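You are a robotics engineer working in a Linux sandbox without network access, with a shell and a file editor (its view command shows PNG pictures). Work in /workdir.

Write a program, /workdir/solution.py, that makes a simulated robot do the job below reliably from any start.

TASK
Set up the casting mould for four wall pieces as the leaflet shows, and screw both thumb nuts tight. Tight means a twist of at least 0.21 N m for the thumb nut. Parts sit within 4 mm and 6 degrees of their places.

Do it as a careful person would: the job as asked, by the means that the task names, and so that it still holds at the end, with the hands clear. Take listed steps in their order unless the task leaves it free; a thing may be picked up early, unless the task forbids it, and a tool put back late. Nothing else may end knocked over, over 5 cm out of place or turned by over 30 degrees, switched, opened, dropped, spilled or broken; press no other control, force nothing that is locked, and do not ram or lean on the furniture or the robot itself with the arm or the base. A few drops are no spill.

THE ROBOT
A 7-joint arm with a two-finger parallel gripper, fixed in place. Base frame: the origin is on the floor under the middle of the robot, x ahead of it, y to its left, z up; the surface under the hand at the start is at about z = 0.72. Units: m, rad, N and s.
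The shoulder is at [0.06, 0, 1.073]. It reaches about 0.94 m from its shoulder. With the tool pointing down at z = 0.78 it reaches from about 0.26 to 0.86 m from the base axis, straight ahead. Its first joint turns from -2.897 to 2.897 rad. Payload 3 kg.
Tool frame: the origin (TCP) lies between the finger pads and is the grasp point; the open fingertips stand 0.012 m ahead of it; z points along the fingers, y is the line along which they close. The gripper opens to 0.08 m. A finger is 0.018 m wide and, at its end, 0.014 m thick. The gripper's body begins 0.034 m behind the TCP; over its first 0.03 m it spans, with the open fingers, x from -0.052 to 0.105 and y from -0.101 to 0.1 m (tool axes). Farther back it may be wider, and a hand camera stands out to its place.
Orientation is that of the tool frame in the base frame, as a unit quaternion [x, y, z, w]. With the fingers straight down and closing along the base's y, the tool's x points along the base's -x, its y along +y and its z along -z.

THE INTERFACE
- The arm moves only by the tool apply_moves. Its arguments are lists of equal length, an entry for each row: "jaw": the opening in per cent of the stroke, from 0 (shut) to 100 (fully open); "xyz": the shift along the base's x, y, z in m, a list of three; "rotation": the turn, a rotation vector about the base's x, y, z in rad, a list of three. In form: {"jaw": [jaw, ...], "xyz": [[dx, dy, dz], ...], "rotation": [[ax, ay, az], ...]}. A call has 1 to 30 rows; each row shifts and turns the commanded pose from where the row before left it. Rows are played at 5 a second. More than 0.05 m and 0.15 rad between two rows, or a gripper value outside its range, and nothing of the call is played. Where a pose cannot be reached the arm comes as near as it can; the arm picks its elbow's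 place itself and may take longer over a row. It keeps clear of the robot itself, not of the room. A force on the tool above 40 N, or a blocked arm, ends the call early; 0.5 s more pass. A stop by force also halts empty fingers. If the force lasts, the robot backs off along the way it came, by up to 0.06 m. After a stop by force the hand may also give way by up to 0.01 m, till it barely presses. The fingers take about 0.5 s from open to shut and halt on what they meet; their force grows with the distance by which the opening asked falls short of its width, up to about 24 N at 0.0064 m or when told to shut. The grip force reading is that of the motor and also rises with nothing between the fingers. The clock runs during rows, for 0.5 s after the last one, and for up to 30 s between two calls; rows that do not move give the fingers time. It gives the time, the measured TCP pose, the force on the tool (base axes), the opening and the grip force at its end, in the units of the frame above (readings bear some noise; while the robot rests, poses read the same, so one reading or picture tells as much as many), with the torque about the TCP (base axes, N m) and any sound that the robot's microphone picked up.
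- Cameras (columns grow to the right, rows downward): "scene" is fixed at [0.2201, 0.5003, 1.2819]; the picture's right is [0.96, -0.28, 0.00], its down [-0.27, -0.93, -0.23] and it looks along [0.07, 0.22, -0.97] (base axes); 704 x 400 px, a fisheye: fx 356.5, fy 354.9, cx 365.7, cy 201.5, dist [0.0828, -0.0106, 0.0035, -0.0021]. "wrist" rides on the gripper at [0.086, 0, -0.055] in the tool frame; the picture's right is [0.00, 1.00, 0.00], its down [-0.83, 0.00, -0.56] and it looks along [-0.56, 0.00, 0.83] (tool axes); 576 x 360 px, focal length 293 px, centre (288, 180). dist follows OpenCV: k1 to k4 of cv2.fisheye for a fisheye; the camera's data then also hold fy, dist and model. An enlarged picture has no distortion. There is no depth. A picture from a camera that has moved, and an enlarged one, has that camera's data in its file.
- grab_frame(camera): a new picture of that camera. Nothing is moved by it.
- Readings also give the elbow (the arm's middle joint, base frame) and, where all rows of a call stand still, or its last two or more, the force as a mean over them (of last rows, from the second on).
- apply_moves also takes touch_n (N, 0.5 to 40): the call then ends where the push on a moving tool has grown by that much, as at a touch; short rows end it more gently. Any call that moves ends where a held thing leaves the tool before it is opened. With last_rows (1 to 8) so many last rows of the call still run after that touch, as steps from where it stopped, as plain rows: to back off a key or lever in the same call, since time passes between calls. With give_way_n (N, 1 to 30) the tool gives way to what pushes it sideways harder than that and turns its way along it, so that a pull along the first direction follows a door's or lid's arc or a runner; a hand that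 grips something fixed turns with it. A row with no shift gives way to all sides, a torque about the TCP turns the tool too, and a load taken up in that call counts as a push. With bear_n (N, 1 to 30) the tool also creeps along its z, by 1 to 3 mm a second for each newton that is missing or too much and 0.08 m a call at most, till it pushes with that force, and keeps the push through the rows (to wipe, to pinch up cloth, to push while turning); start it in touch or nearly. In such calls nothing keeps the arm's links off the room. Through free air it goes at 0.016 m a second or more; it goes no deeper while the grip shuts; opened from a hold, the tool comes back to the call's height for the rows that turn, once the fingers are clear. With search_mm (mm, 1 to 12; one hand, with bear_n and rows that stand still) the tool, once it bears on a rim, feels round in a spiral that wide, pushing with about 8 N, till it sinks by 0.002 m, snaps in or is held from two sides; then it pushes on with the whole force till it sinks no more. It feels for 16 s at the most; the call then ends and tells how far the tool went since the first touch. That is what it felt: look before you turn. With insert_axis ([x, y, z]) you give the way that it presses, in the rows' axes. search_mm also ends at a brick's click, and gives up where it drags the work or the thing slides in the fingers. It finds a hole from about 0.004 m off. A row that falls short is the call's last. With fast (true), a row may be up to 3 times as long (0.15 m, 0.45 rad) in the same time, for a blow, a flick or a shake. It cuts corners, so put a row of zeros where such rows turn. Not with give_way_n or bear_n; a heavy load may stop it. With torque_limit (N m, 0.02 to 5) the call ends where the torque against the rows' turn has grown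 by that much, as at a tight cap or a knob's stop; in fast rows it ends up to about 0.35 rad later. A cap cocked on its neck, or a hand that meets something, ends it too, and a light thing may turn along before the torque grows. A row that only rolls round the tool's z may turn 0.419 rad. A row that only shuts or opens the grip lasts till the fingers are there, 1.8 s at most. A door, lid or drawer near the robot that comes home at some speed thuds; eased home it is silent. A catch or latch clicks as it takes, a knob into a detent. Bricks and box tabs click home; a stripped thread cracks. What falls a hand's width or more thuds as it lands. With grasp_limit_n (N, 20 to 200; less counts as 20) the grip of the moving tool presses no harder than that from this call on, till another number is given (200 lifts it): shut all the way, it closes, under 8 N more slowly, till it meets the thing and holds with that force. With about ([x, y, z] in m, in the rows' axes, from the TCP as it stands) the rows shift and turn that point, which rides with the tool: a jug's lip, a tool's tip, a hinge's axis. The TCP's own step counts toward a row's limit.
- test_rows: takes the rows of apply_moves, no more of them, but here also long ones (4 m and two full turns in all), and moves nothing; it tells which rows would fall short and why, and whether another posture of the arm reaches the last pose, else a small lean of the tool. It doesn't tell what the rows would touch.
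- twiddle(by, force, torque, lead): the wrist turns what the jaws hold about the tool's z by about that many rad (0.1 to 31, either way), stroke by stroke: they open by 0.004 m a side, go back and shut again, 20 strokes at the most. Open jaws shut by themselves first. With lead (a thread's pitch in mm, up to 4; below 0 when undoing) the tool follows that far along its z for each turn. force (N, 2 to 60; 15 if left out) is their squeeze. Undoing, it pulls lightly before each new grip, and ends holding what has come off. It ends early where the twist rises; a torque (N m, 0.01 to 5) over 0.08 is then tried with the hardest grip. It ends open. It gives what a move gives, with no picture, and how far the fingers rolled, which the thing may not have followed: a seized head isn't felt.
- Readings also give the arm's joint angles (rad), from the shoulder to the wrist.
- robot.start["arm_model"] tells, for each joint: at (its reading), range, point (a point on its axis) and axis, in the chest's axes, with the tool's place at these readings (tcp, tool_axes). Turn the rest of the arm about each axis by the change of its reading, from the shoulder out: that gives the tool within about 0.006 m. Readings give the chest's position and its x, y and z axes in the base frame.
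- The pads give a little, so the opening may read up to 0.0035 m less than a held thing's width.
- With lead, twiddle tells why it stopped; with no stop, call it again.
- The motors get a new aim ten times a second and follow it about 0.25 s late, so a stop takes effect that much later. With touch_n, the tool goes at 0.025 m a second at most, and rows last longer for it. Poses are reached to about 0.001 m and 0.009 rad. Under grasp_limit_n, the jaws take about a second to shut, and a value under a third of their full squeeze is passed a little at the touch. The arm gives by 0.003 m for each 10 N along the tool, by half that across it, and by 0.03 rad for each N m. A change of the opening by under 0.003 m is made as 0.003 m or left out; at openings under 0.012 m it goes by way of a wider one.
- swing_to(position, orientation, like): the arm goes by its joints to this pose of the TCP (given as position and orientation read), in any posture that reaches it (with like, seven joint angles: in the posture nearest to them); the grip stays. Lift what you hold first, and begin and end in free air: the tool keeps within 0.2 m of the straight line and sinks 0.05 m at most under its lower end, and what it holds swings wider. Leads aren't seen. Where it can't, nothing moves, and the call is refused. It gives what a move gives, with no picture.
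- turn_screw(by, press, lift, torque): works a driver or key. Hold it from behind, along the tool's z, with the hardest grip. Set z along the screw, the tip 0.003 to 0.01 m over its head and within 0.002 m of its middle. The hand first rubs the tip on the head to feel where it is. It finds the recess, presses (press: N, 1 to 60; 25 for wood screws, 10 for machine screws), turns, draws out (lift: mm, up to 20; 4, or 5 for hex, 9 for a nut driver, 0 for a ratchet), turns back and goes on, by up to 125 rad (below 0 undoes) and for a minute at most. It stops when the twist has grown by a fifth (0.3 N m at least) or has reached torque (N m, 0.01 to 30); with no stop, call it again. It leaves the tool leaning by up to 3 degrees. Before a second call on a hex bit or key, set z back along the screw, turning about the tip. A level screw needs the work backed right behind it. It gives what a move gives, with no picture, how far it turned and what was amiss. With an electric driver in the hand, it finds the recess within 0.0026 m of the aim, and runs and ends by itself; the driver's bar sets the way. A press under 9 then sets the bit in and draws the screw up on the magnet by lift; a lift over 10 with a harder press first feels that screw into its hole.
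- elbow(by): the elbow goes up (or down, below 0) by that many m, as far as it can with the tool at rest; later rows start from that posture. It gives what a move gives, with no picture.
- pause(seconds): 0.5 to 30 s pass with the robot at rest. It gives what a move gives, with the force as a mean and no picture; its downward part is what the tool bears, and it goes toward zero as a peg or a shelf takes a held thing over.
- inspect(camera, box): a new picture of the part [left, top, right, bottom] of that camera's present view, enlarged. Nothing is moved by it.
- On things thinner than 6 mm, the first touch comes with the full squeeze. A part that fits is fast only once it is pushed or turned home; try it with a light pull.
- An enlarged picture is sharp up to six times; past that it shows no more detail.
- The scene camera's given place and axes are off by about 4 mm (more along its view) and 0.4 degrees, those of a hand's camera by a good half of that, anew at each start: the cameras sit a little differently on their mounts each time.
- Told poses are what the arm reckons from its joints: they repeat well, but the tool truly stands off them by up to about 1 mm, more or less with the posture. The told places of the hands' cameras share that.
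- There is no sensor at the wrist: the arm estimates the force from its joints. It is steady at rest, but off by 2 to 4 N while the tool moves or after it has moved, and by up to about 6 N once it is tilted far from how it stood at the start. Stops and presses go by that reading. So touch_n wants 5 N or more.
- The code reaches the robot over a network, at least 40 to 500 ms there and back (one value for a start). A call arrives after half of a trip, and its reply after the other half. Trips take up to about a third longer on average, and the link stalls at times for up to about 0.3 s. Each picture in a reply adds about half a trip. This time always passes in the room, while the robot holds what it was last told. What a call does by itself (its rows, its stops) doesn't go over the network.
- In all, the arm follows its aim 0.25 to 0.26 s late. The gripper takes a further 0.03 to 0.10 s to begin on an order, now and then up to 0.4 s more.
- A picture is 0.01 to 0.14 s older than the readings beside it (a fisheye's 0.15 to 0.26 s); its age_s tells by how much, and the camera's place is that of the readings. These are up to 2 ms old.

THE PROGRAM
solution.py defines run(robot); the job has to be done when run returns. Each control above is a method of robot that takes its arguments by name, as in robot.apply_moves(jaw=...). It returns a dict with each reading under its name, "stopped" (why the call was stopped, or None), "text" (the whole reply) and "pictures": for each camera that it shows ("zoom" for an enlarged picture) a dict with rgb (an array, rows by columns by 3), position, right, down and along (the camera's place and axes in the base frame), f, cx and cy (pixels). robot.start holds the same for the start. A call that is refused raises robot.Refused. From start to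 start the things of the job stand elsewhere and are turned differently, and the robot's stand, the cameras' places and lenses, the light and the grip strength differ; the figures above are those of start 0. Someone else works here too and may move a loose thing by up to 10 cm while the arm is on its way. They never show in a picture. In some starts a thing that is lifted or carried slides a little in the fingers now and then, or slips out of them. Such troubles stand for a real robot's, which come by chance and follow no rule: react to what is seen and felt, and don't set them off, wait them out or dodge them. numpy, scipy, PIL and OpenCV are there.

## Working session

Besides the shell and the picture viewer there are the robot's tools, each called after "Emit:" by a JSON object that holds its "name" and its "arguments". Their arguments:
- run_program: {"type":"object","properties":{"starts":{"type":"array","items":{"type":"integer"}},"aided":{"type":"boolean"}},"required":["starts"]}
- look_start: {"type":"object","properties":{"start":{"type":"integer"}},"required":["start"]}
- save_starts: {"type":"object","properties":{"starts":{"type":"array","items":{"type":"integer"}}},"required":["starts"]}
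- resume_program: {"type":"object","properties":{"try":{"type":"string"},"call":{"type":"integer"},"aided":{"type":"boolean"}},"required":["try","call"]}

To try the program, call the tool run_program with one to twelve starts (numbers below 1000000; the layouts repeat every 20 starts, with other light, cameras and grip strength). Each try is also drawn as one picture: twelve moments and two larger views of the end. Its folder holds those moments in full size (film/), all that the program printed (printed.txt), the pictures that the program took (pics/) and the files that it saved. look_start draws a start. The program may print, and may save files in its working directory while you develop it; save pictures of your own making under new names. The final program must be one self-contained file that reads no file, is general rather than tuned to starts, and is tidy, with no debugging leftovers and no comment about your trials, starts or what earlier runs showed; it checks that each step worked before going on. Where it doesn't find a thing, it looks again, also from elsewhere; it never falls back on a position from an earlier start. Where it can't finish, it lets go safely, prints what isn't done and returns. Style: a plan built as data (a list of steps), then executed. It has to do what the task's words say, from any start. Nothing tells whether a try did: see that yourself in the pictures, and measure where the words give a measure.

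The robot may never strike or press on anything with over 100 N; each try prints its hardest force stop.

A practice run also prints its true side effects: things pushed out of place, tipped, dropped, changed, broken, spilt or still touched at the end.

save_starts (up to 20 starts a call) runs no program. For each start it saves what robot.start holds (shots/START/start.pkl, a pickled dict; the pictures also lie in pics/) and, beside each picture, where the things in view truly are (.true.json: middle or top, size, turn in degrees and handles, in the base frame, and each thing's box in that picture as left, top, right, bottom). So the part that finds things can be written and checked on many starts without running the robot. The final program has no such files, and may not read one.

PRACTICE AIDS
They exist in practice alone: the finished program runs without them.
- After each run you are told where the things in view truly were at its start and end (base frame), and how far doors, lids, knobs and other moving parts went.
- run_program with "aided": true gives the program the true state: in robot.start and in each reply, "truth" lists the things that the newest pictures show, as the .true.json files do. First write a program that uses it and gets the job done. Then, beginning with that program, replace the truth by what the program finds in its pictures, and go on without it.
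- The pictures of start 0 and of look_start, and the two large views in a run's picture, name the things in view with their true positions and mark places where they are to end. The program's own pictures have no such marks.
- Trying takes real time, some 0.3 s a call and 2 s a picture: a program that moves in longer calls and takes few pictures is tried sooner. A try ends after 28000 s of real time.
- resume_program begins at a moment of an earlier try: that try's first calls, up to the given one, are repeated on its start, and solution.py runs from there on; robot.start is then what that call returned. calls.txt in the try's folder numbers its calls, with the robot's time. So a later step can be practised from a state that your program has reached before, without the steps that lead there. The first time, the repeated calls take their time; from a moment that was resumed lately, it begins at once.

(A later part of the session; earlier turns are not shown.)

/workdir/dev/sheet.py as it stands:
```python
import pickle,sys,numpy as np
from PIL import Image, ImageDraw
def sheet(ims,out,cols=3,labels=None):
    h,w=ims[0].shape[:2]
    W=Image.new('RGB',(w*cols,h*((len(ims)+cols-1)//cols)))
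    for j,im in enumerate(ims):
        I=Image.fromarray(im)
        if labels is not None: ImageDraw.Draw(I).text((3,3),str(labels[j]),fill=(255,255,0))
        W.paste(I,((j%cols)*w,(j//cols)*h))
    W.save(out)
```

```bash
cd /workdir && sed -n 1,420p src/d_job.py
```

```text
# ---------------------------------------------------------------- the job

@dataclass(frozen=True, eq=False)
class Grip:
    tool: np.ndarray                     # in the part's frame
    width: float                         # between the faces that the fingers take
    opening: float = 0.0
    price: float = 0.0
    draw: np.ndarray = None              # how the closing fingers shift or tip the part

    def approach(self, part):
        return part.pose @ self.draw @ self.tool


def top_grips(width, heights, along=(0,), tilts=(0, 0.2, -0.2), shifts=(), leans=(), turns=2):
    """Grips from above, by the part's faces; the plainest cost the least."""
    draws = [(pose(), 0)] + [(pose(y=s * y), y / 8) for y in shifts for s in (-1, 1)]
    draws += [(pose(z=-57) @ pose(rx=s * a) @ pose(z=57), 70 * a * a) for a in leans for s in (-1, 1)]
    grips = []
    for z, x, tilt, (draw, price), play, k in itertools.product(heights, along, tilts, draws, (12, 5), range(turns)):
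        price += 0.1 * abs(z - heights[0]) + abs(x - along[0]) / 60 + 2.5 * abs(tilt) + (play < 12)
        tool = pose(rz=2 * PI * k / turns) @ tool_pose((x, 0, z), 0, tilt)
        grips.append(Grip(tool, width, width + 2 * abs(draw[1, 3]) + play, price, draw))
    return sorted(grips, key=lambda grip: grip.price)


@dataclass(frozen=True)
class Kind:
    """How a kind of part is handled."""
    entry: float                         # how far over its seat it first meets the mould
    ways: int                            # in how many ways round it fits its seat
    grips: list

    def places(self, seat):
        return [seat @ pose(rz=k * 2 * PI / self.ways) for k in range(self.ways)]


KINDS = {
    "side": Kind(12, 1, top_grips(12, (-5,), (0, -36, 36, -72, 72), (0, 0.2, -0.2, 0.35, -0.35), leans=(0.11, 0.2))),
    "plate": Kind(50, 2, top_grips(10, (-3, -1), tilts=(0, 0.2, -0.2, -0.4))),
    "cage": Kind(45, 2, top_grips(12, (-0.5, 1.5), tilts=(0, 0.2, -0.2, -0.4))),
    "bar": Kind(21, 2, top_grips(22, (2, 5), (-36, 0, 36, -65, 65, -90, 90), (0, -0.3), shifts=(4, 12, 22))),
    "nut": Kind(3, 12, top_grips(31, (-1.5, 0.5, 3), tilts=(0, 0.2, -0.2, 0.33, -0.4, -0.6), turns=12)),
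}
RELEASE_PLAY = 6                         # how much wider than the part the fingers open to let it go
AWKWARD = 3.0                            # the extra cost that makes it worth laying a part elsewhere
NUT_SET, NUT_TIGHT = 99.5, 92.0          # the nut's top over the base: on the stud's tip, and on the bar
TORQUE = 0.3                             # N m


class Job:
    def __init__(self, robot):
        self.arm = Arm(robot)
        self.table = 720.0
        self.mould = []                  # the base, and what has been set into it
        self.stock = []                  # groups on the table: a holder with its parts, or a part alone
        self.scenery = []
        self.clutter = np.zeros((0, 3))
        self.held = self.grip = None     # the part in the fingers, and how it is held
        self.area = None

    @property
    def base(self):
        return self.mould[0].pose

    def world(self, without=None):
        return [t for group in (self.mould, self.scenery, *self.stock) for t in group if t is not without]

    def group_of(self, part):
        return next(group for group in self.stock if part in group)

    def supply(self, name):
        return [t for group in self.stock for t in group if t.shape.name == name]

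    # ---- moving

    def room(self, thing, world):
        """The distance of a thing from the table and from the known things on it."""
        least = carry(thing.pose, thing.shape.corners)[:, 2].min() - self.table
        return min([least, 30.0, *(thing.distance(t) for t in world)])

    def crowding(self, thing, margin):
        """How many clutter points lie within the margin round a thing."""
        close = self.clutter[norm(self.clutter - thing.pose[:3, 3]) < thing.shape.radius + margin]
        return (thing.distances(close) < margin).sum()

    def hand_room(self, tool, opening, world):
        return self.room(Thing(BODY, tool), world), self.room(Thing(fingers(round(opening)), tool), world)

    def strain(self, tool, opening, world):
        """How unwelcome a pose of the hand is: too near things, or near the arm's limits."""
        roll, span = abs(roll_of(tool)), stretch(tool)
        if roll > ROLL_ROOM or not 205 < span < 713:
            return np.inf
        body, tips = self.hand_room(tool, opening, world)
        if body < 1.5 or tips < 0:
            return np.inf
        return (max(0, 1 - body / 20) ** 2 + max(0, 4 - body) + 2 * max(0, 1.2 - tips)
                + 0.02 * self.crowding(Thing(BODY, tool), 8)
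                + max(0, span - 660) / 40 + max(0, span - 700, 235 - span) / 8
                + 0.05 * roll ** 2 + 5 * max(0, roll - 2.5))

    def check_move(self, stopped):
        if self.held and self.arm.gap < self.grip.width - 6:
            self.mislay()
        if stopped:
            raise Setback(f"a move was stopped: {stopped}")

    def go(self, goal, step=40, **options):
        self.check_move(self.arm.move(goal, step, **options))

    def clearance(self, tool):
        """The room that the hand and its load have at a pose of the tool."""
        world = self.world()
        load = [self.room(Thing(self.held.shape, tool @ inv(self.grip.tool)), world)] if self.held else []
        return min(*self.hand_room(tool, self.arm.opening, world), *load)

    def travel(self, goal):
        """Up, across at the lowest clear height, and down: by touch, once things are near."""
        start = self.arm.aim
        for height in self.table + np.array([190, 240, 290, 350]):
            a, b = (raised(T, max(0, height - T[2, 3])) for T in (start, goal))
            across = line(a, b, 40)
            if all(self.clearance(T) > 12 for T in across):
                break
        down = line(b, goal, 15)
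        free = down[:1] + list(itertools.takewhile(lambda T: self.clearance(T) > 22, down[1:]))
        self.check_move(self.arm.follow(line(start, a, 25) + across + free))
        if len(free) < len(down):
            self.go(goal, 5, touch_n=12)

    def vantage(self, point, distance, turns=(0,), tilts=(-0.3, 0.0)):
        """A pose from which the camera has the point in the middle of its free view."""
        options = []
        for turn, tilt in itertools.product(turns, tilts):
            tool = tool_pose((0, 0, 0), bearing(point) + turn, tilt)
            tool[:3, 3] = point - carry(tool @ MOUNT, [0, -0.06 * distance, distance])
            options.append(tool)
        return min(options, key=lambda tool: self.strain(tool, 80, self.world()))

    # ---- finding things

    def overview(self, towards, radius=380, pitch=0.3):
        tool = tool_pose((0, 0, 0), towards, pitch - CAMERA_PITCH)
        eye = [SHOULDER[0] + radius * np.cos(towards), radius * np.sin(towards), self.table + 510]
        tool[:3, 3] = eye - (tool @ MOUNT)[:3, 3]
        self.travel(tool)
        return self.arm.look()[0]

    def sweep(self, shifted=0.0):
        """Pictures of the whole work area, from a zigzag of places."""
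        bearings = bearing(self.base[:3, 3]) + shifted + np.linspace(-0.95, 0.95, 10)
        if bearing(self.arm.aim[:3, 3]) > bearings.mean():
            bearings = bearings[::-1]
        return [self.overview(b, *((330, 0.4), (510, 0.2))[k % 2]) for k, b in enumerate(bearings)]

    def find_base(self):
        self.arm.opening = 80
        self.go(raised(self.arm.aim, max(0, self.table + 380 - self.arm.aim[2, 3])))
        first = 0.6 * bearing(self.arm.aim[:3, 3])
        for radius in (380, 520):
            for towards in sorted(np.radians(np.arange(-90, 91, 30)), key=lambda b: abs(b - first)):
                picture = self.overview(towards, radius)
                score, at = search(kit("base"), [picture], self.table, picture.told[:3, 3], 560,
                                   np.arange(0, PI, 0.035), 2.5)[0]
                if score > 0.68 and 300 < norm(at[:2, 3]) < 900:
                    self.mould = kit("base", at if at[:2, 1] @ at[:2, 3] > 0 else at @ pose(rz=PI))
                    return
        raise Trouble("the mould's base is not in sight")

    def calibrate(self, views):
        """Finds the base's pose and the error of the camera's mount from views of the base."""
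        marks = []
        for pictures in views:
            copy = [Thing(BASE, self.base)]
            if pictures[0].shows(copy[0].points(), []).mean() > 0.7:
                scan(copy, pictures[:1], copy, x=(20, 2), y=(20, 2), z=(9, 3), rz=(0.03, 0.015))
                if fit(copy, pictures, copy, (3, 3, 3, 0.01, 0.01, 0.02), (2.5, 1.5, 1, 0.6)) > 0.6:
                    marks += marks_of(copy, pictures, copy, 0.6)
        score = fit(self.mould, [p for pictures in views for p in pictures], self.mould, (10, 10, 2, 0, 0, 0.1),
                    (20, 8, 3, 1), (4, 4, 5, 0.008, 0.008, 0.008), marks)
        if score < 0.65:
            raise Setback("the views of the base don't agree")
        self.table = self.base[2, 3] - BASE_HEIGHT

    def survey(self):
        """Finds the base, calibrates the camera on it, and maps the table."""
        self.stock, self.scenery = [], []
        self.find_base()
        views, points = [], self.mould[0].points()
        halves = [points[BASE.points[:, 0] < 0], points[BASE.points[:, 0] > 0]]
        for turn, tilt in ((-PI / 2, -0.5), (-PI / 2, 0), (0, 0), (PI / 2, 0), (PI / 2, -0.5)):
            self.travel(self.vantage(self.base[:3, 3] + [0, 0, 20], 270, [0.8 * turn], [tilt]))
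            views.append(self.arm.look(*halves))
        pictures = self.sweep()
        self.calibrate(views + [[p] for p in pictures])
        self.find_leaflet(pictures)
        for name, count in (("plate", 1), ("cage", 1), ("side", 1), ("bar", 1), ("nut", 2)):
            for _ in range(count):
                group = self.discover(kit(name), pictures) or self.discover(kit(name), self.sweep(0.1))
                if not group:
                    raise Trouble(f"a {name} is not in sight")
                self.stock.append(group)
        spots = busy_spots(pictures, self.table + 40, self.base[:3, 3], 700)
        for thing in self.world():
            spots = spots[thing.distances(spots) > 48]
        self.clutter = np.concatenate([spots + [0, 0, up] for up in (10, 30, 50)])

    def find_leaflet(self, pictures):
        score, at = search(kit("leaflet")[:1], pictures, self.table, carry(self.base, [0, 220, 0]), 220,
                           yaw_of(self.base) + np.arange(-0.5, 0.5, 0.01), 2.5)[0]
        if score > 0.6:
            self.scenery = kit("leaflet", at)
            scan(self.scenery, pictures, [], x=(60, 3), y=(3, 3))
            fit(self.scenery, pictures, [], (10, 3, 0, 0, 0, 0.02), (5, 3))

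    def discover(self, model, pictures, centre=None, reach=600, yaws=np.arange(0, PI, 0.035)):
        """Looks for a group, modelled about the origin, at places that nothing else has. Returns it or None."""
        small = model[0].shape is NUT
        centre = self.base[:3, 3] if centre is None else centre
        world, best, least = self.world(), None, 0.55
        for score, at in search(model, pictures, self.table, centre, reach, [0, PI / 12] if small else yaws,
                                1.5 if small or reach < 300 else 2.5, 8):
            group = [Thing(t.shape, at @ t.pose) for t in model]
            if score < (0.55 if small else 0.22) or any(group[0].distance(t) < -2 for t in world):
                continue
            borne = fit(group, pictures, world + group, (4, 4, 0, 0, 0, 0.05), (4, 2.5, 1.5))
            if borne > least:
                best, least = group, borne + 0.08
        return best

    def relocate(self, group, pictures, reach, yaws):
        """Finds a known group again, wherever it has got to within reach."""
        foot = pose(*group[0].pose[:2, 3], self.table, rz=yaw_of(group[0].pose))
        self.stock.remove(group)
        found = self.discover([Thing(t.shape, inv(foot) @ t.pose) for t in group], pictures, foot[:3, 3],
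                              reach, yaw_of(foot) + yaws)
        self.stock.append(group)
        if found:
            shift(group, found[0].pose @ inv(group[0].pose))
        return bool(found)

    def sight(self, group):
        """Looks where the group stands now: from close by, then from farther off, then everywhere."""
        middle = np.r_[group[0].pose[:2, 3], group[-1].pose[2, 3]]
        self.arm.opening = 80
        everyway = np.arange(-PI, PI, 0.035)
        self.travel(self.vantage(middle, 330))
        pictures = self.arm.look()
        if self.relocate(group, pictures, 130, everyway):
            return
        pictures = []
        for turn in (-0.8, 0.8):
            self.travel(self.vantage(middle, 420, [turn]))
            pictures += self.arm.look()
        if not (self.relocate(group, pictures, 250, everyway) or self.relocate(group, self.sweep(), 600, everyway)):
            raise Setback(f"the {group[-1].shape.name} is not in sight")

    def pinpoint(self, part):
        """Measures a part from just over it. Tells whether it is there."""
        group, world = self.group_of(part), self.world()
        pictures = self.arm.look(part.points())
        scan(group, pictures[:1], world, x=(6, 1.5), y=(6, 1.5), rz=(0.04, 0.02))
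        fit(group, pictures, world, (3, 3, 0.7, 0, 0, 0.1))
        return fit([part], pictures, world, (1, 1, 0.5, 0.01, 0.005, 0.01), (1.2, 0.8, 0.6)) > 0.4

    # ---- taking and putting down

    def release_height(self, place, grip, world):
        """How far over its seat a part has to be let go for the hand to keep clear."""
        for height in range(0, 31):
            body, tips = self.hand_room(raised(place, height) @ grip.tool, grip.width + RELEASE_PLAY, world)
            if body > 2.5 and tips > 0.8:
                break
        return height

    def best_place(self, places, grip, world):
        """Of places that come to the same, the one that suits the hand: (cost, place)."""
        options = []
        for place in sorted(places, key=lambda p: abs(roll_of(p @ grip.tool)))[:5]:
            height = self.release_height(place, grip, world)
            tool = raised(place, height) @ grip.tool
            options.append((self.strain(tool, grip.width + RELEASE_PLAY, world) + 0.05 * height, place))
        return min(options, key=lambda option: option[0])

    def best_grip(self, part, places=(), world=None, upright=False):
        """The grip that suits the part where it is and where it is to go: (cost, grip)."""
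        world = self.world(part) if world is None else world
        least, best = np.inf, None
        for grip in KINDS[part.shape.name].grips:
            if grip.price >= least or upright and grip.tool[2, 2] > -0.999:
                continue
            tool = grip.approach(part)
            cost = grip.price + self.strain(tool, grip.opening, world)
            if cost < least and self.room(Thing(part.shape, raised(part.pose @ grip.draw, 2)), world) < min(
                    1, self.room(Thing(part.shape, raised(part.pose, 2)), world) - 1):
                continue
            if cost < least and places:
                cost += self.best_place(places, grip, world)[0]
            if cost < least:
                least, best = cost, grip
        return least, best

    def take(self, part, places=(), upright=False):
        """Grips a part and lifts it."""
        grip = self.best_grip(part, places, upright=upright)[1]
        if not grip:
            raise Trouble(f"there is no room to take the {part.shape.name}")
        self.arm.opening = grip.opening
        sighted = part.pose
        self.travel(raised(grip.approach(part), 28))
        if not self.pinpoint(part) or norm((part.pose - sighted)[:3, 3]) > 8:
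            self.sight(self.group_of(part))
            raise Setback(f"the {part.shape.name} is not where it was")
        over = raised(grip.approach(part), 22)
        self.go(over, 10)
        self.arm.settle(over)
        self.go(raised(self.arm.aim, -22), 4, touch_n=10)
        self.arm.grip(0)
        if abs(self.arm.gap - grip.width + 1.2) > 3.5:
            self.arm.grip(grip.opening)
            raise Setback(f"the fingers have missed the {part.shape.name}")
        group = self.group_of(part)
        group.remove(part)
        self.stock = [g for g in self.stock if g]
        self.held = part
        miss = inv(grip.approach(part)) @ self.arm.pose
        self.grip = Grip(grip.tool @ pose(miss[0, 3], 0, miss[2, 3], ry=turn_of(miss)[1]), grip.width)
        way_out = (part.pose @ grip.draw @ inv(part.pose))[:3, 2]
        self.go(pose(*25 * way_out) @ self.arm.aim, 6)

    def feel(self, pictures):
        """Measures how the held part sits in the fingers."""
        part, tool, pivot = self.held, pictures[0].tool, self.grip.tool
        found = []
        for spans in (dict(y=(1, 0.5)), dict(x=(6, 1), y=(0.7, 0.7), z=(6, 1), ry=(0.12, 0.02)),
                      dict(x=(18, 2), z=(14, 2), ry=(0.6, 0.04))):
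            part.pose = tool @ inv(pivot)
            scan([part], pictures, [part], pivot, **spans)
            score = fit([part], pictures, [part], (3, 1, 3, 0.005, 0.08, 0.01), pivot=pivot)
            found.append((score - 0.02 * len(found), part.pose))
        score, part.pose = max(found, key=lambda option: option[0])
        self.grip = Grip(inv(part.pose) @ tool, self.grip.width)
        return score

    def look_at_held(self):
        self.held.pose = self.arm.pose @ inv(self.grip.tool)
        pictures = self.arm.look(self.held.points())
        if self.feel(pictures) < 0.35:
            raise Setback(f"the {self.held.shape.name} doesn't sit right in the fingers")
        return pictures

    def let_go(self):
        part, self.held = self.held, None
        part.pose = self.arm.pose @ inv(self.grip.tool)
        self.arm.grip(self.grip.width + RELEASE_PLAY)
        return part

    def mislay(self):
        raise Trouble(f"the {self.held.shape.name} has slipped out")

    def finished_world(self, without):
        """The table as it will be when the bar and the nuts are due."""
        parts = [Thing(KITS[step.part][-1][0], self.base @ step.seat) for step in PLAN if step.action == "set_in"]
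        return (self.mould[:1] + self.scenery + [t for t in parts if t.shape is not without.shape]
                + [group[0] for group in self.stock if group[0] is not without])

    def free_spot(self, part):
        """A pose on the table, within the area that the kit takes up, where the part is easy to take."""
        now, later = self.world(part), self.finished_world(part)
        outline = cv2.convexHull(np.concatenate([self.area, part.points()[:, :2]]).astype(np.float32))
        spots = []
        for x, y in itertools.product(range(-360, 361, 20), range(-220, 101, 20)):
            spot = self.base @ pose(x, y, KITS[part.shape.name][0][1][2, 3] - BASE_HEIGHT)
            if all(cv2.pointPolygonTest(outline, (float(u), float(v)), True) > -5
                   for u, v, _ in carry(spot, part.shape.corners[::2])):
                spots.append(spot)
        best = np.inf, None
        for spot in sorted(spots, key=lambda s: norm((s - part.pose)[:3, 3])):
            there = Thing(part.shape, spot)
            if min(there.distance(t) for t in now) > 25 and self.crowding(there, 55) < 30:
                cost = self.best_grip(there, world=later + now, upright=True)[0]
                best = min(best, (cost, spot), key=lambda option: option[0])
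                if cost < 0.4:
                    break
        return best[1]

    def put_down(self, spot):
        """Lays the held part on the table."""
        kind = KINDS[self.held.shape.name]
        self.look_at_held()
        _, place = self.best_place(kind.places(spot), self.grip, self.world())
        self.travel(raised(place, 15) @ self.grip.tool)
        self.check_move(self.arm.move(raised(place, 0.5) @ self.grip.tool, 2.5, touch_n=10) and None)
        part = self.let_go()
        part.pose = place
        self.stock.append([part])
        self.go(raised(self.arm.aim, 40), 12)

    def move_aside(self, part):
        spot = self.free_spot(part)
        if spot is not None:
            self.take(part, KINDS[part.shape.name].places(spot))
            self.put_down(spot)

    # ---- the steps

    def map_table(self, step):
        self.survey()
        self.area = np.concatenate([t.points()[:, :2] for t in self.world() if t not in self.scenery])

    def make_room(self, step):
        """Lays a part elsewhere if the hand couldn't take it once the mould stands."""
        if self.held:
            self.put_down(self.free_spot(self.held))
        for part in self.supply(step.part):
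            later = self.best_grip(part, world=self.finished_world(part), upright=True)[0]
            if later > self.best_grip(part)[0] + AWKWARD:
```

```bash
cd /workdir && sed -n 420,570p src/d_job.py; echo ------; cat dev/z_log.py dev/mk.sh dev/build.sh dev/state.py dev/showfit.py dev/summ.py dev/util.py; ls runs; nproc; free -g
```

```text
            if later > self.best_grip(part)[0] + AWKWARD:
                self.move_aside(part)

    def fetch(self, step):
        kind = KINDS[step.part]
        upright = step.part == "nut"
        places = kind.places(self.base @ step.seat)
        supply = self.supply(step.part)
        if not supply:
            raise Trouble(f"no {step.part} is left")
        part = min(supply, key=lambda p: self.best_grip(p, places, upright=upright)[0])
        if upright and self.best_grip(part, upright=True)[0] > self.best_grip(part)[0] + AWKWARD:
            self.move_aside(part)
        self.take(part, places, upright)

    def align(self, seat, kind):
        """Brings the held part right over its seat. Returns its place in the base's frame."""
        _, place = self.best_place(kind.places(self.base @ seat), self.grip, self.world())
        seat = inv(self.base) @ place
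        goal = raised(place, kind.entry + 14) @ self.grip.tool
        if near(self.arm.aim, goal, 60, 0.3):
            self.go(raised(self.arm.aim, max(0, (goal - self.arm.aim)[2, 3])), 8)
            self.go(goal, 8)
        else:
            self.travel(goal)
        for _ in range(4):
            pictures = self.look_at_held()
            world = self.world() + [self.held]
            scan(self.mould, pictures[:1], world, x=(3, 1), y=(3, 1))
            if fit(self.mould, pictures, world, (1.5, 1.5, 1, 0.002, 0.002, 0.006)) < 0.45:
                raise Setback("the mould doesn't look as it should")
            goal = raised(self.base @ seat, kind.entry + 7) @ self.grip.tool
            close = near(raised(goal, (self.arm.pose - goal)[2, 3]), self.arm.pose, 2.5, 0.03)
            self.go(goal, 6)
            self.arm.settle(goal)
            if close:
                return seat
        raise Setback(f"the {self.held.shape.name} doesn't come to rest over its seat")

    def lower(self, seat, height, step=3):
        """Lowers the held part till it touches or is this high over its seat. Returns how far it fell short."""
        goal = raised(self.base @ seat, height) @ self.grip.tool
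        for _ in range(2):
            stopped = self.arm.move(raised(self.arm.aim, (goal - self.arm.pose)[2, 3]), step, touch_n=10)
            self.check_move(None)
            short = (self.arm.pose - goal)[2, 3]
            if not stopped or short < 1.5:
                break
        return short

    def offset_from_seat(self, part, seat):
        """Looks at a part in the mould. Returns its pose relative to its seat, or None if it isn't there."""
        part.pose = self.base @ seat
        world = self.world(part) + [part]
        pictures = self.arm.look(part.points())
        rest = [t for t in self.mould if t is not part]
        fit(rest, pictures, world, (1.5, 1.5, 1, 0.002, 0.002, 0.006))
        part.pose = raised(self.base @ seat, 12)
        scan([part], pictures, world, y=(1, 1), z=(14, 1), rz=(0.24 * (part.shape is NUT), 0.08))
        if fit([part], pictures, world, (0.1, 0.5, 3, 0.01, 0.02, 0.2 if part.shape is NUT else 0.02)) < 0.4:
            return None
        return inv(self.base @ seat) @ part.pose

    def set_in(self, step):
        """Fetches a part, sets it into the mould and sees that it sits."""
        kind = KINDS[step.part]
        if not self.held:
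            self.fetch(step)
        seat = self.align(step.seat, kind)
        height = self.release_height(self.base @ seat, self.grip, self.world()) + 0.3
        if self.lower(seat, height) > 2:
            raise Setback(f"the {step.part} doesn't go in")
        part = self.let_go()
        self.go(raised(self.arm.aim, 55 - height), 10)
        offset = self.offset_from_seat(part, seat)
        if offset is None or not near(offset, np.eye(4), 3, 0.06):
            raise Trouble(f"the {step.part} doesn't sit")
        part.pose = self.base @ seat
        self.mould.append(part)

    def screw_on(self, step):
        """Fetches a nut, sets it on its stud and screws it tight."""
        kind = KINDS["nut"]
        if not self.held:
            self.fetch(step)
        seat = self.align(step.seat, kind)
        if self.lower(seat, 0, 1.5) > 3.5:
            raise Setback("the nut doesn't go on")
        nut, self.held = self.held, None
        for _ in range(6):
            reply = self.arm.twiddle(by=25, force=20, torque=TORQUE, lead=1.25)
            if "rose to the torque" in reply["text"]:
                break
        self.go(raised(self.arm.aim, 40), 10)
        seat = raised(seat, NUT_TIGHT - NUT_SET)
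        offset = self.offset_from_seat(nut, seat)
        if offset is None or norm(offset[:3, 3]) > 2:
            raise Trouble("the nut doesn't sit")
        self.mould.append(nut)

    def withdraw(self, step):
        self.travel(self.vantage(self.base[:3, 3] + [0, 0, 50], 320))


@dataclass(frozen=True, eq=False)
class Step:
    words: str
    action: str
    part: str = ""
    seat: np.ndarray = None              # in the base's frame


PLAN = [
    Step("find the kit", "map_table"),
    Step("lay the clamp bar ready", "make_room", "bar"),
    Step("lay the thumb nuts ready", "make_room", "nut"),
    Step("set the far side into its slot", "set_in", "side", pose(0, SLOT_Y, 50, rz=PI)),
    Step("set the near side into its slot", "set_in", "side", pose(0, -SLOT_Y, 50)),
    *(Step(f"set plate {n} into its grooves", "set_in", "plate", pose(x, 0, 50) @ ACROSS)
      for n, x in enumerate((0, -36, 36, -72, 72), 1)),
    *(Step(f"hang cage {n} in its notches", "set_in", "cage", pose(x, 0, 64) @ ACROSS)
      for n, x in enumerate((-54, -18, 18, 54), 1)),
    Step("lay the clamp bar on the studs", "set_in", "bar", pose(0, 0, 76)),
    Step("screw the left thumb nut tight", "screw_on", "nut", pose(-STUD_X, 0, NUT_SET)),
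    Step("screw the right thumb nut tight", "screw_on", "nut", pose(STUD_X, 0, NUT_SET)),
    Step("take the hand away", "withdraw"),
]
GOES = 6


def perform(job, step):
    for _ in range(GOES):
        try:
            return getattr(job, step.action)(step)
        except Setback as setback:
            print(f"{step.words}: {setback}")
            job.arm.move(raised(job.arm.aim, 40), 8)
    raise Trouble(f"{GOES} goes have failed")


def run(robot):
    job = Job(robot)
    for number, step in enumerate(PLAN):
        try:
            perform(job, step)
        except (Trouble, robot.Refused) as trouble:
            print(f"Stopped, as {trouble}. Not done: {'; '.join(s.words for s in PLAN[number:])}.")
            return
    print("The mould is set up and both thumb nuts are tight.")
------


# ======== development logging
import sys, time, pickle, traceback
_log=open('log.txt','w'); _calls=[0]; _dumps=[]
def _w(*a): print(f'[{_calls[0]}]',*a,file=_log,flush=True)
def _p6(T): return ' '.join(f'{v:.1f}' for v in T[:3,3])+' / '+' '.join(f'{v:.1f}' for v in np.degrees(turn_of(T)))
class _Robot:
    def __init__(s,r): s._r=r; s.start=r.start; s.Refused=r.Refused
    def __getattr__(s,n):
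        f=getattr(s._r,n)
        def g(**k):
            r=f(**k); _calls[0]+=1
            for p in (r.get('pictures') or {}).values(): p['call']=_calls[0]
            if n not in('grab_frame','inspect'):
                extra=[l for l in r['text'].split('\n') if l.split(':')[0] not in('clock','position','orientation','wrist_force','mean force','torque','finger_gap','grasp_force','joint angles','elbow','chest position','chest axes') and 'joints allow' not in l]
                _w('   ',n,len(k.get('jaw',[])),{a:b for a,b in k.items() if a not in('jaw','xyz','rotation')} or '',f"t{r.get('clock')}",r.get('position'),'F',r.get('wrist_force'),'T',r.get('torque'),'gap',r.get('finger_gap'),r.get('grasp_force'),' | '.join(extra))
            return r
        return g
_Pinit=Picture.__init__
def _pi(s,data,gap,lens): _Pinit(s,data,gap,lens); s.call=data.get('call'); s.gap=gap
Picture.__init__=_pi
_fit=fit
def fit(things,pictures,world,*a,**k):
    before=things[0].pose; s=_fit(things,pictures,world,*a,**k); who=sys._getframe(1).f_code.co_name
    if who not in('calibrate',) or len(pictures)>3:
        _w('  fit',who,things[0].shape.name,len(things),f'{s:.2f}','at',_p6(things[0].pose),'d',_p6(inv(before)@things[0].pose))
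        _dumps.append(dict(who=who,score=s,call=_calls[0],lens=pictures[0].lens.pose,pics=[(p.call,p.gap) for p in pictures],before=before,things=[(t.shape.name,t.pose) for t in things],world=[(t.shape.name,t.pose) for t in world]))
    return s
def _trace(cls,name,show):
    f=getattr(cls,name)
    def g(s,*a,**k):
        t=time.process_time(); r=f(s,*a,**k); _w(' ',name,show(s,a,r),f'({time.process_time()-t:.1f}s)'); return r
    setattr(cls,name,g)
_trace(Job,'calibrate',lambda s,a,r:_p6(s.base)+' lens '+_p6(s.arm.lens.pose))
_trace(Job,'best_grip',lambda s,a,r:f'{a[0].shape.name} {r[0]:.2f} '+(_p6(r[1].tool@DOWN)+f' draw {r[1].draw[1,3]:.0f} open {r[1].opening:.0f}' if r[1] is not None else ''))
_trace(Job,'feel',lambda s,a,r:f'{s.held.shape.name} {r:.2f} grip '+_p6(s.grip.tool@DOWN))
_trace(Job,'lower',lambda s,a,r:f'height {a[1]} short {r:.1f}')
_trace(Job,'offset_from_seat',lambda s,a,r:'None' if r is None else _p6(r))
_trace(Job,'free_spot',lambda s,a,r:'None' if r is None else _p6(inv(s.base)@r))
_trace(Arm,'settle',lambda s,a,r:_p6(inv(a[0])@s.pose))
_mislay=Job.mislay
def _ml(s):
    _w('SLIP',s.held.shape.name,'tool in base',_p6(inv(s.base)@s.arm.pose))
    a=s.arm; p=a.pose[:3,3].copy(); p[2]=s.table; a.opening=80; s2=s.held; s.held=None
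    a.move(raised(a.aim,max(0,s.table+250-a.aim[2,3])))
    for turn in(-1.2,0,1.2): s.travel(s.vantage(p,330,[turn])); a.look()
    s.held=s2; _mislay(s)
Job.mislay=_ml
_perform=perform
def perform(job,step): _w('STEP',step.words); return _perform(job,step)
_print=print
def print(*a,**k):
    if 'file' not in k: _print(f'[{_calls[0]}]','!!',*a,file=_log,flush=True); _print(f'[{_calls[0]}]',*a)
    else: _print(*a,**k)
_run=run
def run(robot):
    t=time.time()
    try: _run(_Robot(robot))
    finally: pickle.dump(_dumps,open('fits.pkl','wb')); _w('real',time.time()-t,'cpu',time.process_time())
#!/bin/sh
cd /workdir; dev/build.sh; cat dev/sol.py dev/z_log.py > solution.py; python -m pyflakes dev/sol.py 2>/dev/null; python -c "import sys; sys.path.insert(0,'dev'); import sol"
#!/bin/sh
cd /workdir; cat src/[a-y]_*.py > ${1:-dev/sol.py}
from showfit import *
class R: start=dict(orientation=[0,1,0,0],position=[0.4,0.1,1.0],finger_gap=0.08)
def jobfrom(name):
    run=rundir(name); D=pickle.load(open(run+'/fits.pkl','rb'))
    d=[d for d in D if d['who']=='discover'][0]
    _,pics,w=load(run,d); job=Job(R); job.arm.lens=pics[0].lens
    job.mould=w[:1]; job.table=job.base[2,3]-20; job.find_leaflet(pics)
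    for n,c in (("plate",1),("cage",1),("side",1),("bar",1),("nut",2)):
        for _ in range(c): job.stock.append(job.discover(kit(n),pics))
    c=busy_spots(pics,job.table+40,job.base[:3,3],700)
    for t in job.world(): c=c[t.distances(c)>48]
    job.spots=c; job.clutter=np.concatenate([c+[0,0,u] for u in(10,30,50)])
    job.area=np.concatenate([t.points()[:,:2] for t in job.world() if t not in job.scenery])
    return job,pics
def why(job,tool,opening,world):
    out=[]
    for th in(Thing(BODY,tool),Thing(fingers(round(opening)),tool)):
        c=job.clutter[norm(job.clutter-tool[:3,3])<300]
        d=[(th.distance(t),t.shape.name) for t in world]+([(th.distances(c).min(),'clutter')] if len(c) else [])
        out.append('%.1f %s'%min(d))
    return out,round(stretch(tool)),round(float(roll_of(tool)),2)
def planview(job,pics,size=700):
    im=np.zeros((700,700,3),np.float32);n=np.zeros((700,700,1)); corner=job.base[:2,3]-size; c=size/350
    for image,m in plan_views(pics,725,corner,[700,700],c): im+=image*m[...,None]; n+=m[...,None]
    im=(im/np.maximum(n,1)).astype(np.uint8)
    for p in job.spots:
        h=p[2]-720; cv2.circle(im,tuple(((p[:2]-corner)/c).astype(int)),1,(0,255,0) if h<50 else (0,200,255) if h<75 else (255,0,0) if h<105 else (255,0,255),-1)
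    return im[::-1].copy()
if __name__=='__main__':
    ims=[]
    for name in sys.argv[1:]:
        job,pics=jobfrom(name); ims.append(planview(job,pics,600)); print(name)
        for n in('side','bar','nut'):
            for p in job.supply(n):
                c,g=job.best_grip(p,KINDS[n].places(job.base@pose(0,31,50,rz=PI)) if n=='side' else ()); c2,_=job.best_grip(p,world=job.finished_world(p),upright=True)
                print(' ',n,p6(inv(job.base)@p.pose)[[0,1,5]],'%.1f %.1f'%(c,c2),g and (p6(g.tool@DOWN),round(g.draw[1,3]),round(g.opening),why(job,g.approach(p),g.opening,job.world(p))))
    sheet([cv2.resize(i,(560,560),interpolation=cv2.INTER_AREA) for i in ims],'/tmp/s.png',min(3,len(ims)),sys.argv[1:])
from util import *
import json,glob
from PIL import Image
SH={s.name:s for k in KITS.values() for s,p in k}; SH['leaflet']=KITS['leaflet'][1][0]
def loadpic(run,call,gap,lens):
    calls=[int(l.split()[0]) for l in open(run+'/calls.txt') if l.split()[-1] in('grab_frame','inspect')]
    files=sorted((f for f in glob.glob(f'{run}/pics/*.png') if not f.split('/')[-1].startswith('000')),key=lambda f:int(f.split('/')[-1].split('_')[0]))
    f=files[calls.index(call)]; d=json.load(open(f[:-4]+'.json')); d['rgb']=np.array(Image.open(f).convert('RGB'))
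    return Picture(d,gap,lens)
def load(run,d):
    lens=Thing(None,d['lens']); pics=[loadpic(run,c,g,lens) for c,g in d['pics']]
    things=[Thing(SH[n],T) for n,T in d['things']]
    world=[next((t for t in things if np.allclose(t.pose,T)),None) or Thing(SH[n],T) for n,T in d['world']]
    return things,pics,world
def rundir(s): return sorted(glob.glob(f'/workdir/runs/{s}*'))[-1]
if __name__=='__main__':
    run=rundir(sys.argv[1]); D=pickle.load(open(run+'/fits.pkl','rb')); ims=[];lab=[]
    for a in sys.argv[2:]:
        c,_,who=a.partition(':')
        for d in D:
            if d['call']==int(c) and who in d['who']+d['things'][0][0]:
                things,pics,world=load(run,d)
                for p in pics[-2:]:
                    im=p.rgb.astype(np.uint8).copy()
                    for m in marks_of(things,[p],world,1.5):
                        for (u,v),miss in zip(p.project(carry(things[0].pose,m.points)),m.misses):
                            cv2.circle(im,(int(round(u)),int(round(v))),1,(0,255,0) if miss<1 else (255,0,0),-1)
                    ims.append(im);lab.append(f"{c} {d['who']} {d['things'][0][0]} {d['score']:.2f}")
    sheet(ims,'/tmp/s.png',min(3,len(ims)) if len(ims)!=4 else 2,lab)
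import sys,glob,re,numpy as np,collections
S=collections.defaultdict(list)
for pre in sys.argv[1:]:
  for run in sorted(glob.glob(f'/workdir/runs/{pre}*')):
    L=open(run+'/log.txt').read().split('\n'); step='';notes=[]
    for l in L:
        w=l.split()
        if len(w)<3: continue
        if w[1]=='STEP': step=' '.join(w[2:]); part=next((p for p in('side','plate','cage','bar','nut') if p in step),'')
        if w[1]=='fit' and w[2] not in('discover','find_leaflet'):
            m=re.search(r'fit (\w+) ([a-z ]+) \d+ ([\d.]+) at .* d (.*)',l); S[f'{m[1]} {m[2]}'].append(float(m[3]))
        if w[1]=='offset_from_seat' and w[2]!='None':
            v=[float(x) for x in w[2:9] if x!='/']; S[f'dz {part}'].append(v[2]); S[f'dxy {part}'].append(np.hypot(*v[:2])); S[f'tilt {part}'].append(np.hypot(*v[3:5]))
        if w[1]=='lower': S[f'short {part}'].append(float(w[5]))
        if w[1]=='feel' and abs(float(w[6]))>1.5: notes.append(f'{w[0]} {w[2]} y {w[6]}')
        if w[1] in('!!','SLIP') and 'is set up' not in l: notes.append(l[:110])
        if w[1]=='free_spot': notes.append(f'{w[0]} aside {part}')
    print(run.split('/')[-1],L[-2][:45],notes)
for k in sorted(S): v=np.array(S[k]); print(f'{k}: n{len(v)} {v.min():.2f} {np.median(v):.2f} {v.max():.2f}',end=' | ')
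import sys,pickle,numpy as np,cv2
sys.path.insert(0,'/workdir/dev')
from sol import *
from sheet import sheet
np.set_printoptions(precision=2,suppress=True,linewidth=180)
def logp(n): return f'/workdir/runs/00{8 if n<10 else 9}_start{n}/log.pkl'
def truths(L):
    T=[]
    for t,p,r,tr in L:
        for o in tr or []:
            if not any(o['name']==q['name'] and np.linalg.norm(np.subtract(o['centre'],q['centre']))<0.004 for q in T): T.append(o)
    return T
def draw(pic,things,world=None,col=(0,255,0),im=None):
    im=pic.rgb.astype(np.uint8).copy() if im is None else im
    for t in things:
        P=t.points(); s=pic.shows(P,things if world is None else world)
        for u,v in pic.project(P[s]): im[int(round(v)),int(round(u))]=col
    return im
def p6(T): return np.r_[T[:3,3],np.degrees(turn_of(T))]
002_start1
003_start3
004_start0
005_start0
006_start0
007_start0
008_start0
008_start1
008_start2
008_start3
008_start4
008_start5
008_start6
008_start7
008_start8
008_start9
009_start10
009_start11
009_start12
009_start13
009_start14
009_start15
009_start16
009_start17
009_start18
009_start19
010_start0
010_start6
011_start0
011_start16
011_start4
011_start6
011_start8
011_start9
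012_start0
013_start0
013_start1
014_start2
014_start3
014_start4
014_start5
014_start6
014_start7
015_start0
016_start12
016_start4
016_start5
016_start7
016_start8
016_start9
017_start10
017_start11
017_start13
017_start14
017_start15
017_start16
017_start17
017_start18
017_start19
017_start21
017_start23
017_start26
2
               total        used        free      shared  buff/cache   available
Mem:               3           0           3           0           0           3
Swap:              0           0           0
```

```bash
cd /workdir && ls runs/017_start19 runs/017_start19/film; ls runs/017_start19/pics | tail -8; cat runs/017_start19/printed.txt; python dev/state.py 017_start18 017_start16 017_start13
```

```text
runs/017_start19:
calls.txt
film
film.png
fits.pkl
log.txt
pics
printed.txt
solution.py

runs/017_start19/film:
00_0s.png
01_17s.png
02_36s.png
03_52s.png
04_91s.png
05_112s.png
06_137s.png
07_161s.png
08_208s.png
09_273s.png
10_349s.png
11_400s.png
214_zoom.json
214_zoom.png
225_wrist.json
225_wrist.png
228_wrist.json
228_wrist.png
230_wrist.json
230_wrist.png
[61] set the far side into its slot: the side doesn't go in
[72] set the far side into its slot: the side doesn't go in
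[198] Stopped, as the plate has slipped out. Not done: set plate 5 into its grooves; hang cage 1 in its notches; hang cage 2 in its notches; hang cage 3 in its notches; hang cage 4 in its notches; lay the clamp bar on the studs; screw the left thumb nut tight; screw the right thumb nut tight; take the hand away.
017_start18
  side [-254.47   45.2  -173.43] 0.2 0.0 (array([ 0.,  0., -5.,  0., -0.,  0.]), 0, 24, (['29.0 side', '11.4 side'], 583, 0.33))
  side [-248.98   -2.48    6.57] 0.7 0.0 (array([  0.,   0.,  -5.,   0.,  -0., 180.]), 0, 24, (['29.0 side', '11.4 side'], 540, 0.3))
  bar [ -11.39 -168.11  172.73] 0.1 0.1 (array([-36.,   0.,   2.,   0.,  -0.,   0.]), 0, 34, (['0.8 clutter', '30.0 cage'], 303, 0.46))
  nut [168.24 -88.94  44.14] 0.4 0.2 (array([ 0. ,  0. , -1.5,  0. , -0. , 60. ]), 0, 43, (['7.1 cage', '26.2 base'], 383, -0.38))
  nut [436.12  41.53  44.96] 0.5 0.5 (array([  0. ,   0. ,  -1.5,   0. ,  -0. , 150. ]), 0, 43, (['-9.2 clutter', '30.0 bar'], 597, 1.57))
017_start16
  side [-284.74   60.84 -175.43] 1.5 1.4 (array([-36.,   0.,  -5.,   0.,  -0.,   0.]), 0, 24, (['29.0 side', '11.4 side'], 690, 0.24))
  side [-280.92   12.99    4.57] 1.6 0.2 (array([  0.,   0.,  -5.,   0.,  -0., 180.]), 0, 24, (['29.0 side', '11.4 side'], 668, 0.17))
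  bar [  96.29 -147.85  172.34] 0.1 0.1 (array([-36.,   0.,   2.,   0.,  -0.,   0.]), 0, 34, (['4.5 clutter', '30.0 cage'], 365, 0.5))
  nut [ 366.11 -211.75   45.06] 0.6 0.6 (array([   0. ,    0. ,   -1.5,   -0. ,   -0. , -150. ]), 0, 43, (['3.8 clutter', '30.0 bar'], 347, 2.53))
  nut [122.14 104.95  45.1 ] 1.5 inf (array([ 0.  ,  0.  ,  3.  , -6.  , 10.39, 59.79]), 0, 43, (['5.2 cage holder', '22.9 base'], 650, -0.65))
017_start13
  side [-299.59   71.42  162.96] 0.2 0.0 (array([ 0.,  0., -5.,  0., -0.,  0.]), 0, 24, (['20.2 leaflet', '11.4 side'], 502, 0.03))
  side [-313.65   25.53  -17.04] 0.4 0.0 (array([  0.,   0.,  -5.,   0.,  -0., 180.]), 0, 24, (['29.0 side', '11.4 side'], 468, -0.03))
  bar [   7.01 -170.05 -150.29] 0.1 0.7 (array([-36.,   0.,   2.,   0.,  -0.,   0.]), 0, 34, (['28.0 base', '30.0 cage'], 270, 1.58))
  nut [185.11 121.86  89.42] 0.0 0.0 (array([ 0. ,  0. , -1.5,  0. , -0. , 30. ]), 0, 43, (['27.7 leaflet', '30.0 bar'], 559, 0.09))
  nut [ 172.51 -178.48  105.72] 0.3 0.3 (array([  0. ,   0. ,  -1.5,  -0. ,  -0. , -60. ]), 0, 43, (['-2.2 clutter', '30.0 base'], 307, -0.9))
```

View /tmp/s.png

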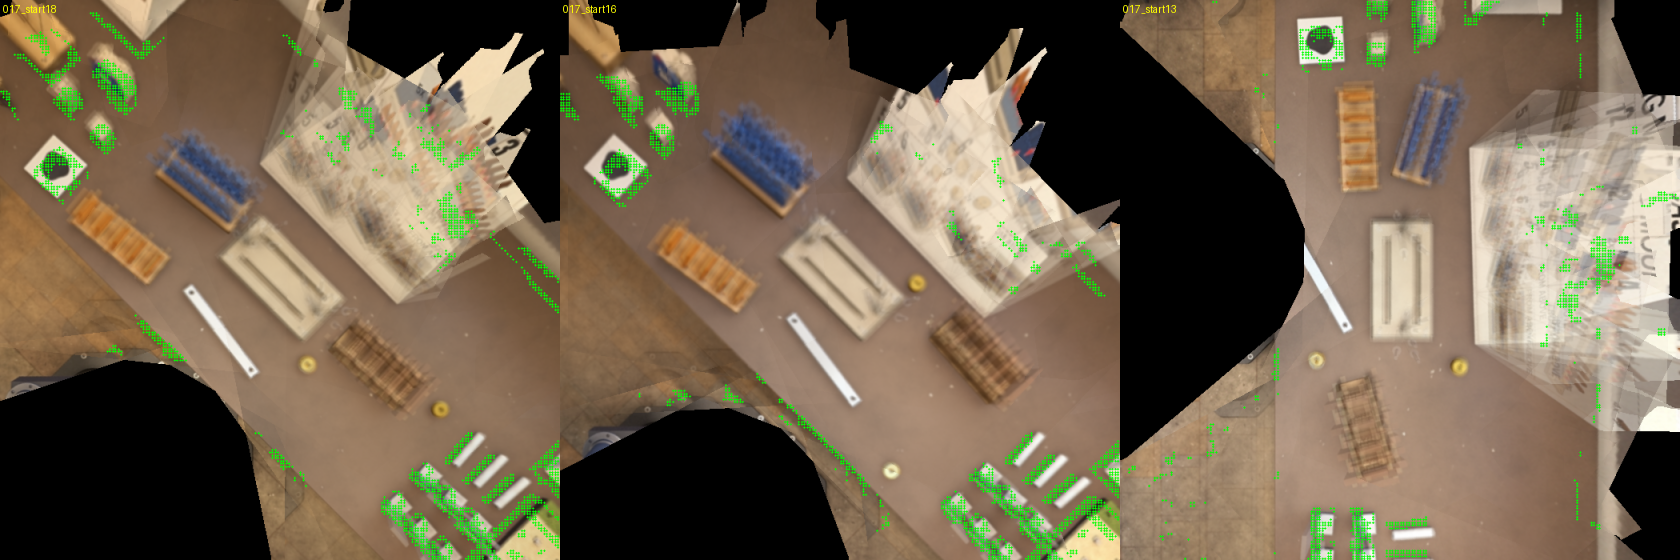

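```bash
cd /workdir && python - <<'E'
import sys; sys.path.insert(0,'dev')
from util import *
import glob
from PIL import Image
ims=[]
for r in ('017_start19','017_start23'):
    fs=sorted(glob.glob(f'runs/{r}/pics/*wrist.png'),key=lambda f:int(f.split('/')[-1].split('_')[0]))[-3:]
    ims+=[np.array(Image.open(f).convert('RGB')) for f in fs]
sheet(ims,'/tmp/s.png',3,['']*6)
E
grep -n -B12 -A3 SLIP runs/017_start19/log.txt | cut -c1-260; grep -n -B8 -A1 SLIP runs/017_start23/log.txt | cut -c1-260
```

```text
283-[181]     apply_moves 4 {'touch_n': 12} t376.9 [-0.0053, 0.5256, 0.8009] F [0.9, 0.6, 0.5] T [-0.01, 0.14, 0.1] gap 0.0214 0.1 
284-[183]   fit pinpoint plate holder 2 0.99 at 80.9 503.6 720.9 / 0.0 -0.0 165.2 d -0.3 -0.1 -0.4 / -0.0 0.0 -0.0
285-[183]   fit pinpoint plate 1 0.98 at -4.3 525.8 776.3 / 0.1 0.0 -104.9 d 0.3 -0.0 0.3 / 0.0 0.1 -0.1
286-[184]     apply_moves 2  t378.3 [-0.0043, 0.5253, 0.7952] F [0.4, 1.3, 1.4] T [0.04, 0.25, 0.1] gap 0.0214 0.0 
287-[185]     apply_moves 2  t379.3 [-0.0046, 0.5263, 0.7954] F [0.5, 0.4, 0.7] T [0.15, 0.03, 0.14] gap 0.0214 0.0 
288-[186]     apply_moves 2  t380.2 [-0.0038, 0.5256, 0.7952] F [0.5, 0.4, 0.8] T [-0.01, 0.15, 0.06] gap 0.0214 0.0 
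289-[187]     apply_moves 2  t381.2 [-0.0043, 0.526, 0.7952] F [0.3, 0.9, 1.2] T [-0.06, 0.1, 0.1] gap 0.0214 0.0 
290-[187]   settle -0.2 0.0 0.1 / -0.0 -0.4 0.1 (0.0s)
291-[188]     apply_moves 7 {'touch_n': 10} t383.2 [-0.0047, 0.5255, 0.773] F [0.7, -0.1, 1.5] T [0.07, 0.19, 0.05] gap 0.0214 0.1 
292-[189]     apply_moves 3  t384.6 [-0.0047, 0.5255, 0.773] F [0.5, 0.0, 1.6] T [0.05, 0.19, 0.06] gap 0.0095 21.7 
293-[190]     apply_moves 6  t386.4 [-0.0047, 0.5256, 0.7986] F [0.0, 0.9, -0.4] T [-0.17, 0.1, -0.05] gap 0.0095 21.9 
294-[191]     apply_moves 23  t388.3 [-0.0041, 0.5254, 0.9117] F [0.4, 0.9, -1.5] T [-0.17, 0.07, -0.04] gap 0.0 17.8 stopped in row 6: the held thing left the tool; the commanded pose is now the measured one
295:[191] SLIP plate tool in base -333.0 -201.8 171.8 / -156.0 89.7 0.9
296-[192]     apply_moves 3  t389.5 [-0.0041, 0.5252, 0.9707] F [1.3, -0.7, -0.6] T [0.27, 0.13, -0.08] gap 0.0801 0.0 
297-[193]     apply_moves 14  t392.9 [-0.015, 0.5206, 0.9639] F [1.2, -0.8, 1.0] T [0.03, 0.21, 0.13] gap 0.0801 0.0 
298-[195]     apply_moves 15  t396.6 [-0.0022, 0.5136, 0.9644] F [0.1, 1.0, -1.6] T [-0.13, 0.12, 0.08] gap 0.0801 0.1 
329-[216]   fit pinpoint cage holder 5 0.97 at 611.3 385.9 719.4 / 0.0 -0.0 159.9 d 0.1 -0.2 0.3 / -0.0 -0.0 -0.0
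330-[216]   fit pinpoint cage 1 0.98 at 678.9 360.9 787.7 / -0.1 -0.0 -110.1 d 0.2 0.0 0.2 / -0.0 -0.1 0.0
331-[217]     apply_moves 2  t473.9 [0.6792, 0.3617, 0.8089] F [0.5, -0.3, 0.2] T [-0.02, 0.1, 0.03] gap 0.0235 0.0 
332-[218]     apply_moves 2  t475.0 [0.679, 0.3607, 0.8091] F [0.7, 0.6, 0.3] T [-0.06, 0.22, 0.1] gap 0.0235 0.1 
333-[218]   settle 0.2 -0.2 0.1 / -0.0 0.0 -0.2 (0.0s)
334-[219]     apply_moves 7 {'touch_n': 10} t477.1 [0.6792, 0.3605, 0.7878] F [0.6, 0.2, 1.3] T [-0.09, 0.06, 0.15] gap 0.0235 0.1 
335-[220]     apply_moves 3  t478.7 [0.6792, 0.3604, 0.7877] F [0.6, 0.1, 1.3] T [-0.08, 0.05, 0.16] gap 0.0114 21.3 
336-[221]     apply_moves 6  t480.2 [0.6785, 0.3604, 0.8111] F [0.3, -0.1, -1.3] T [-0.09, 0.0, -0.08] gap 0.0 16.0 stopped in row 5: the held thing left the tool; the commanded pose is now the measured one
337:[221] SLIP cage tool in base 366.1 165.5 71.4 / 151.8 -96.6 -0.2
338-[222]     apply_moves 5  t481.9 [0.6786, 0.3604, 0.9692] F [1.1, -0.1, 1.7] T [0.03, 0.09, 0.16] gap 0.0795 0.1 
```

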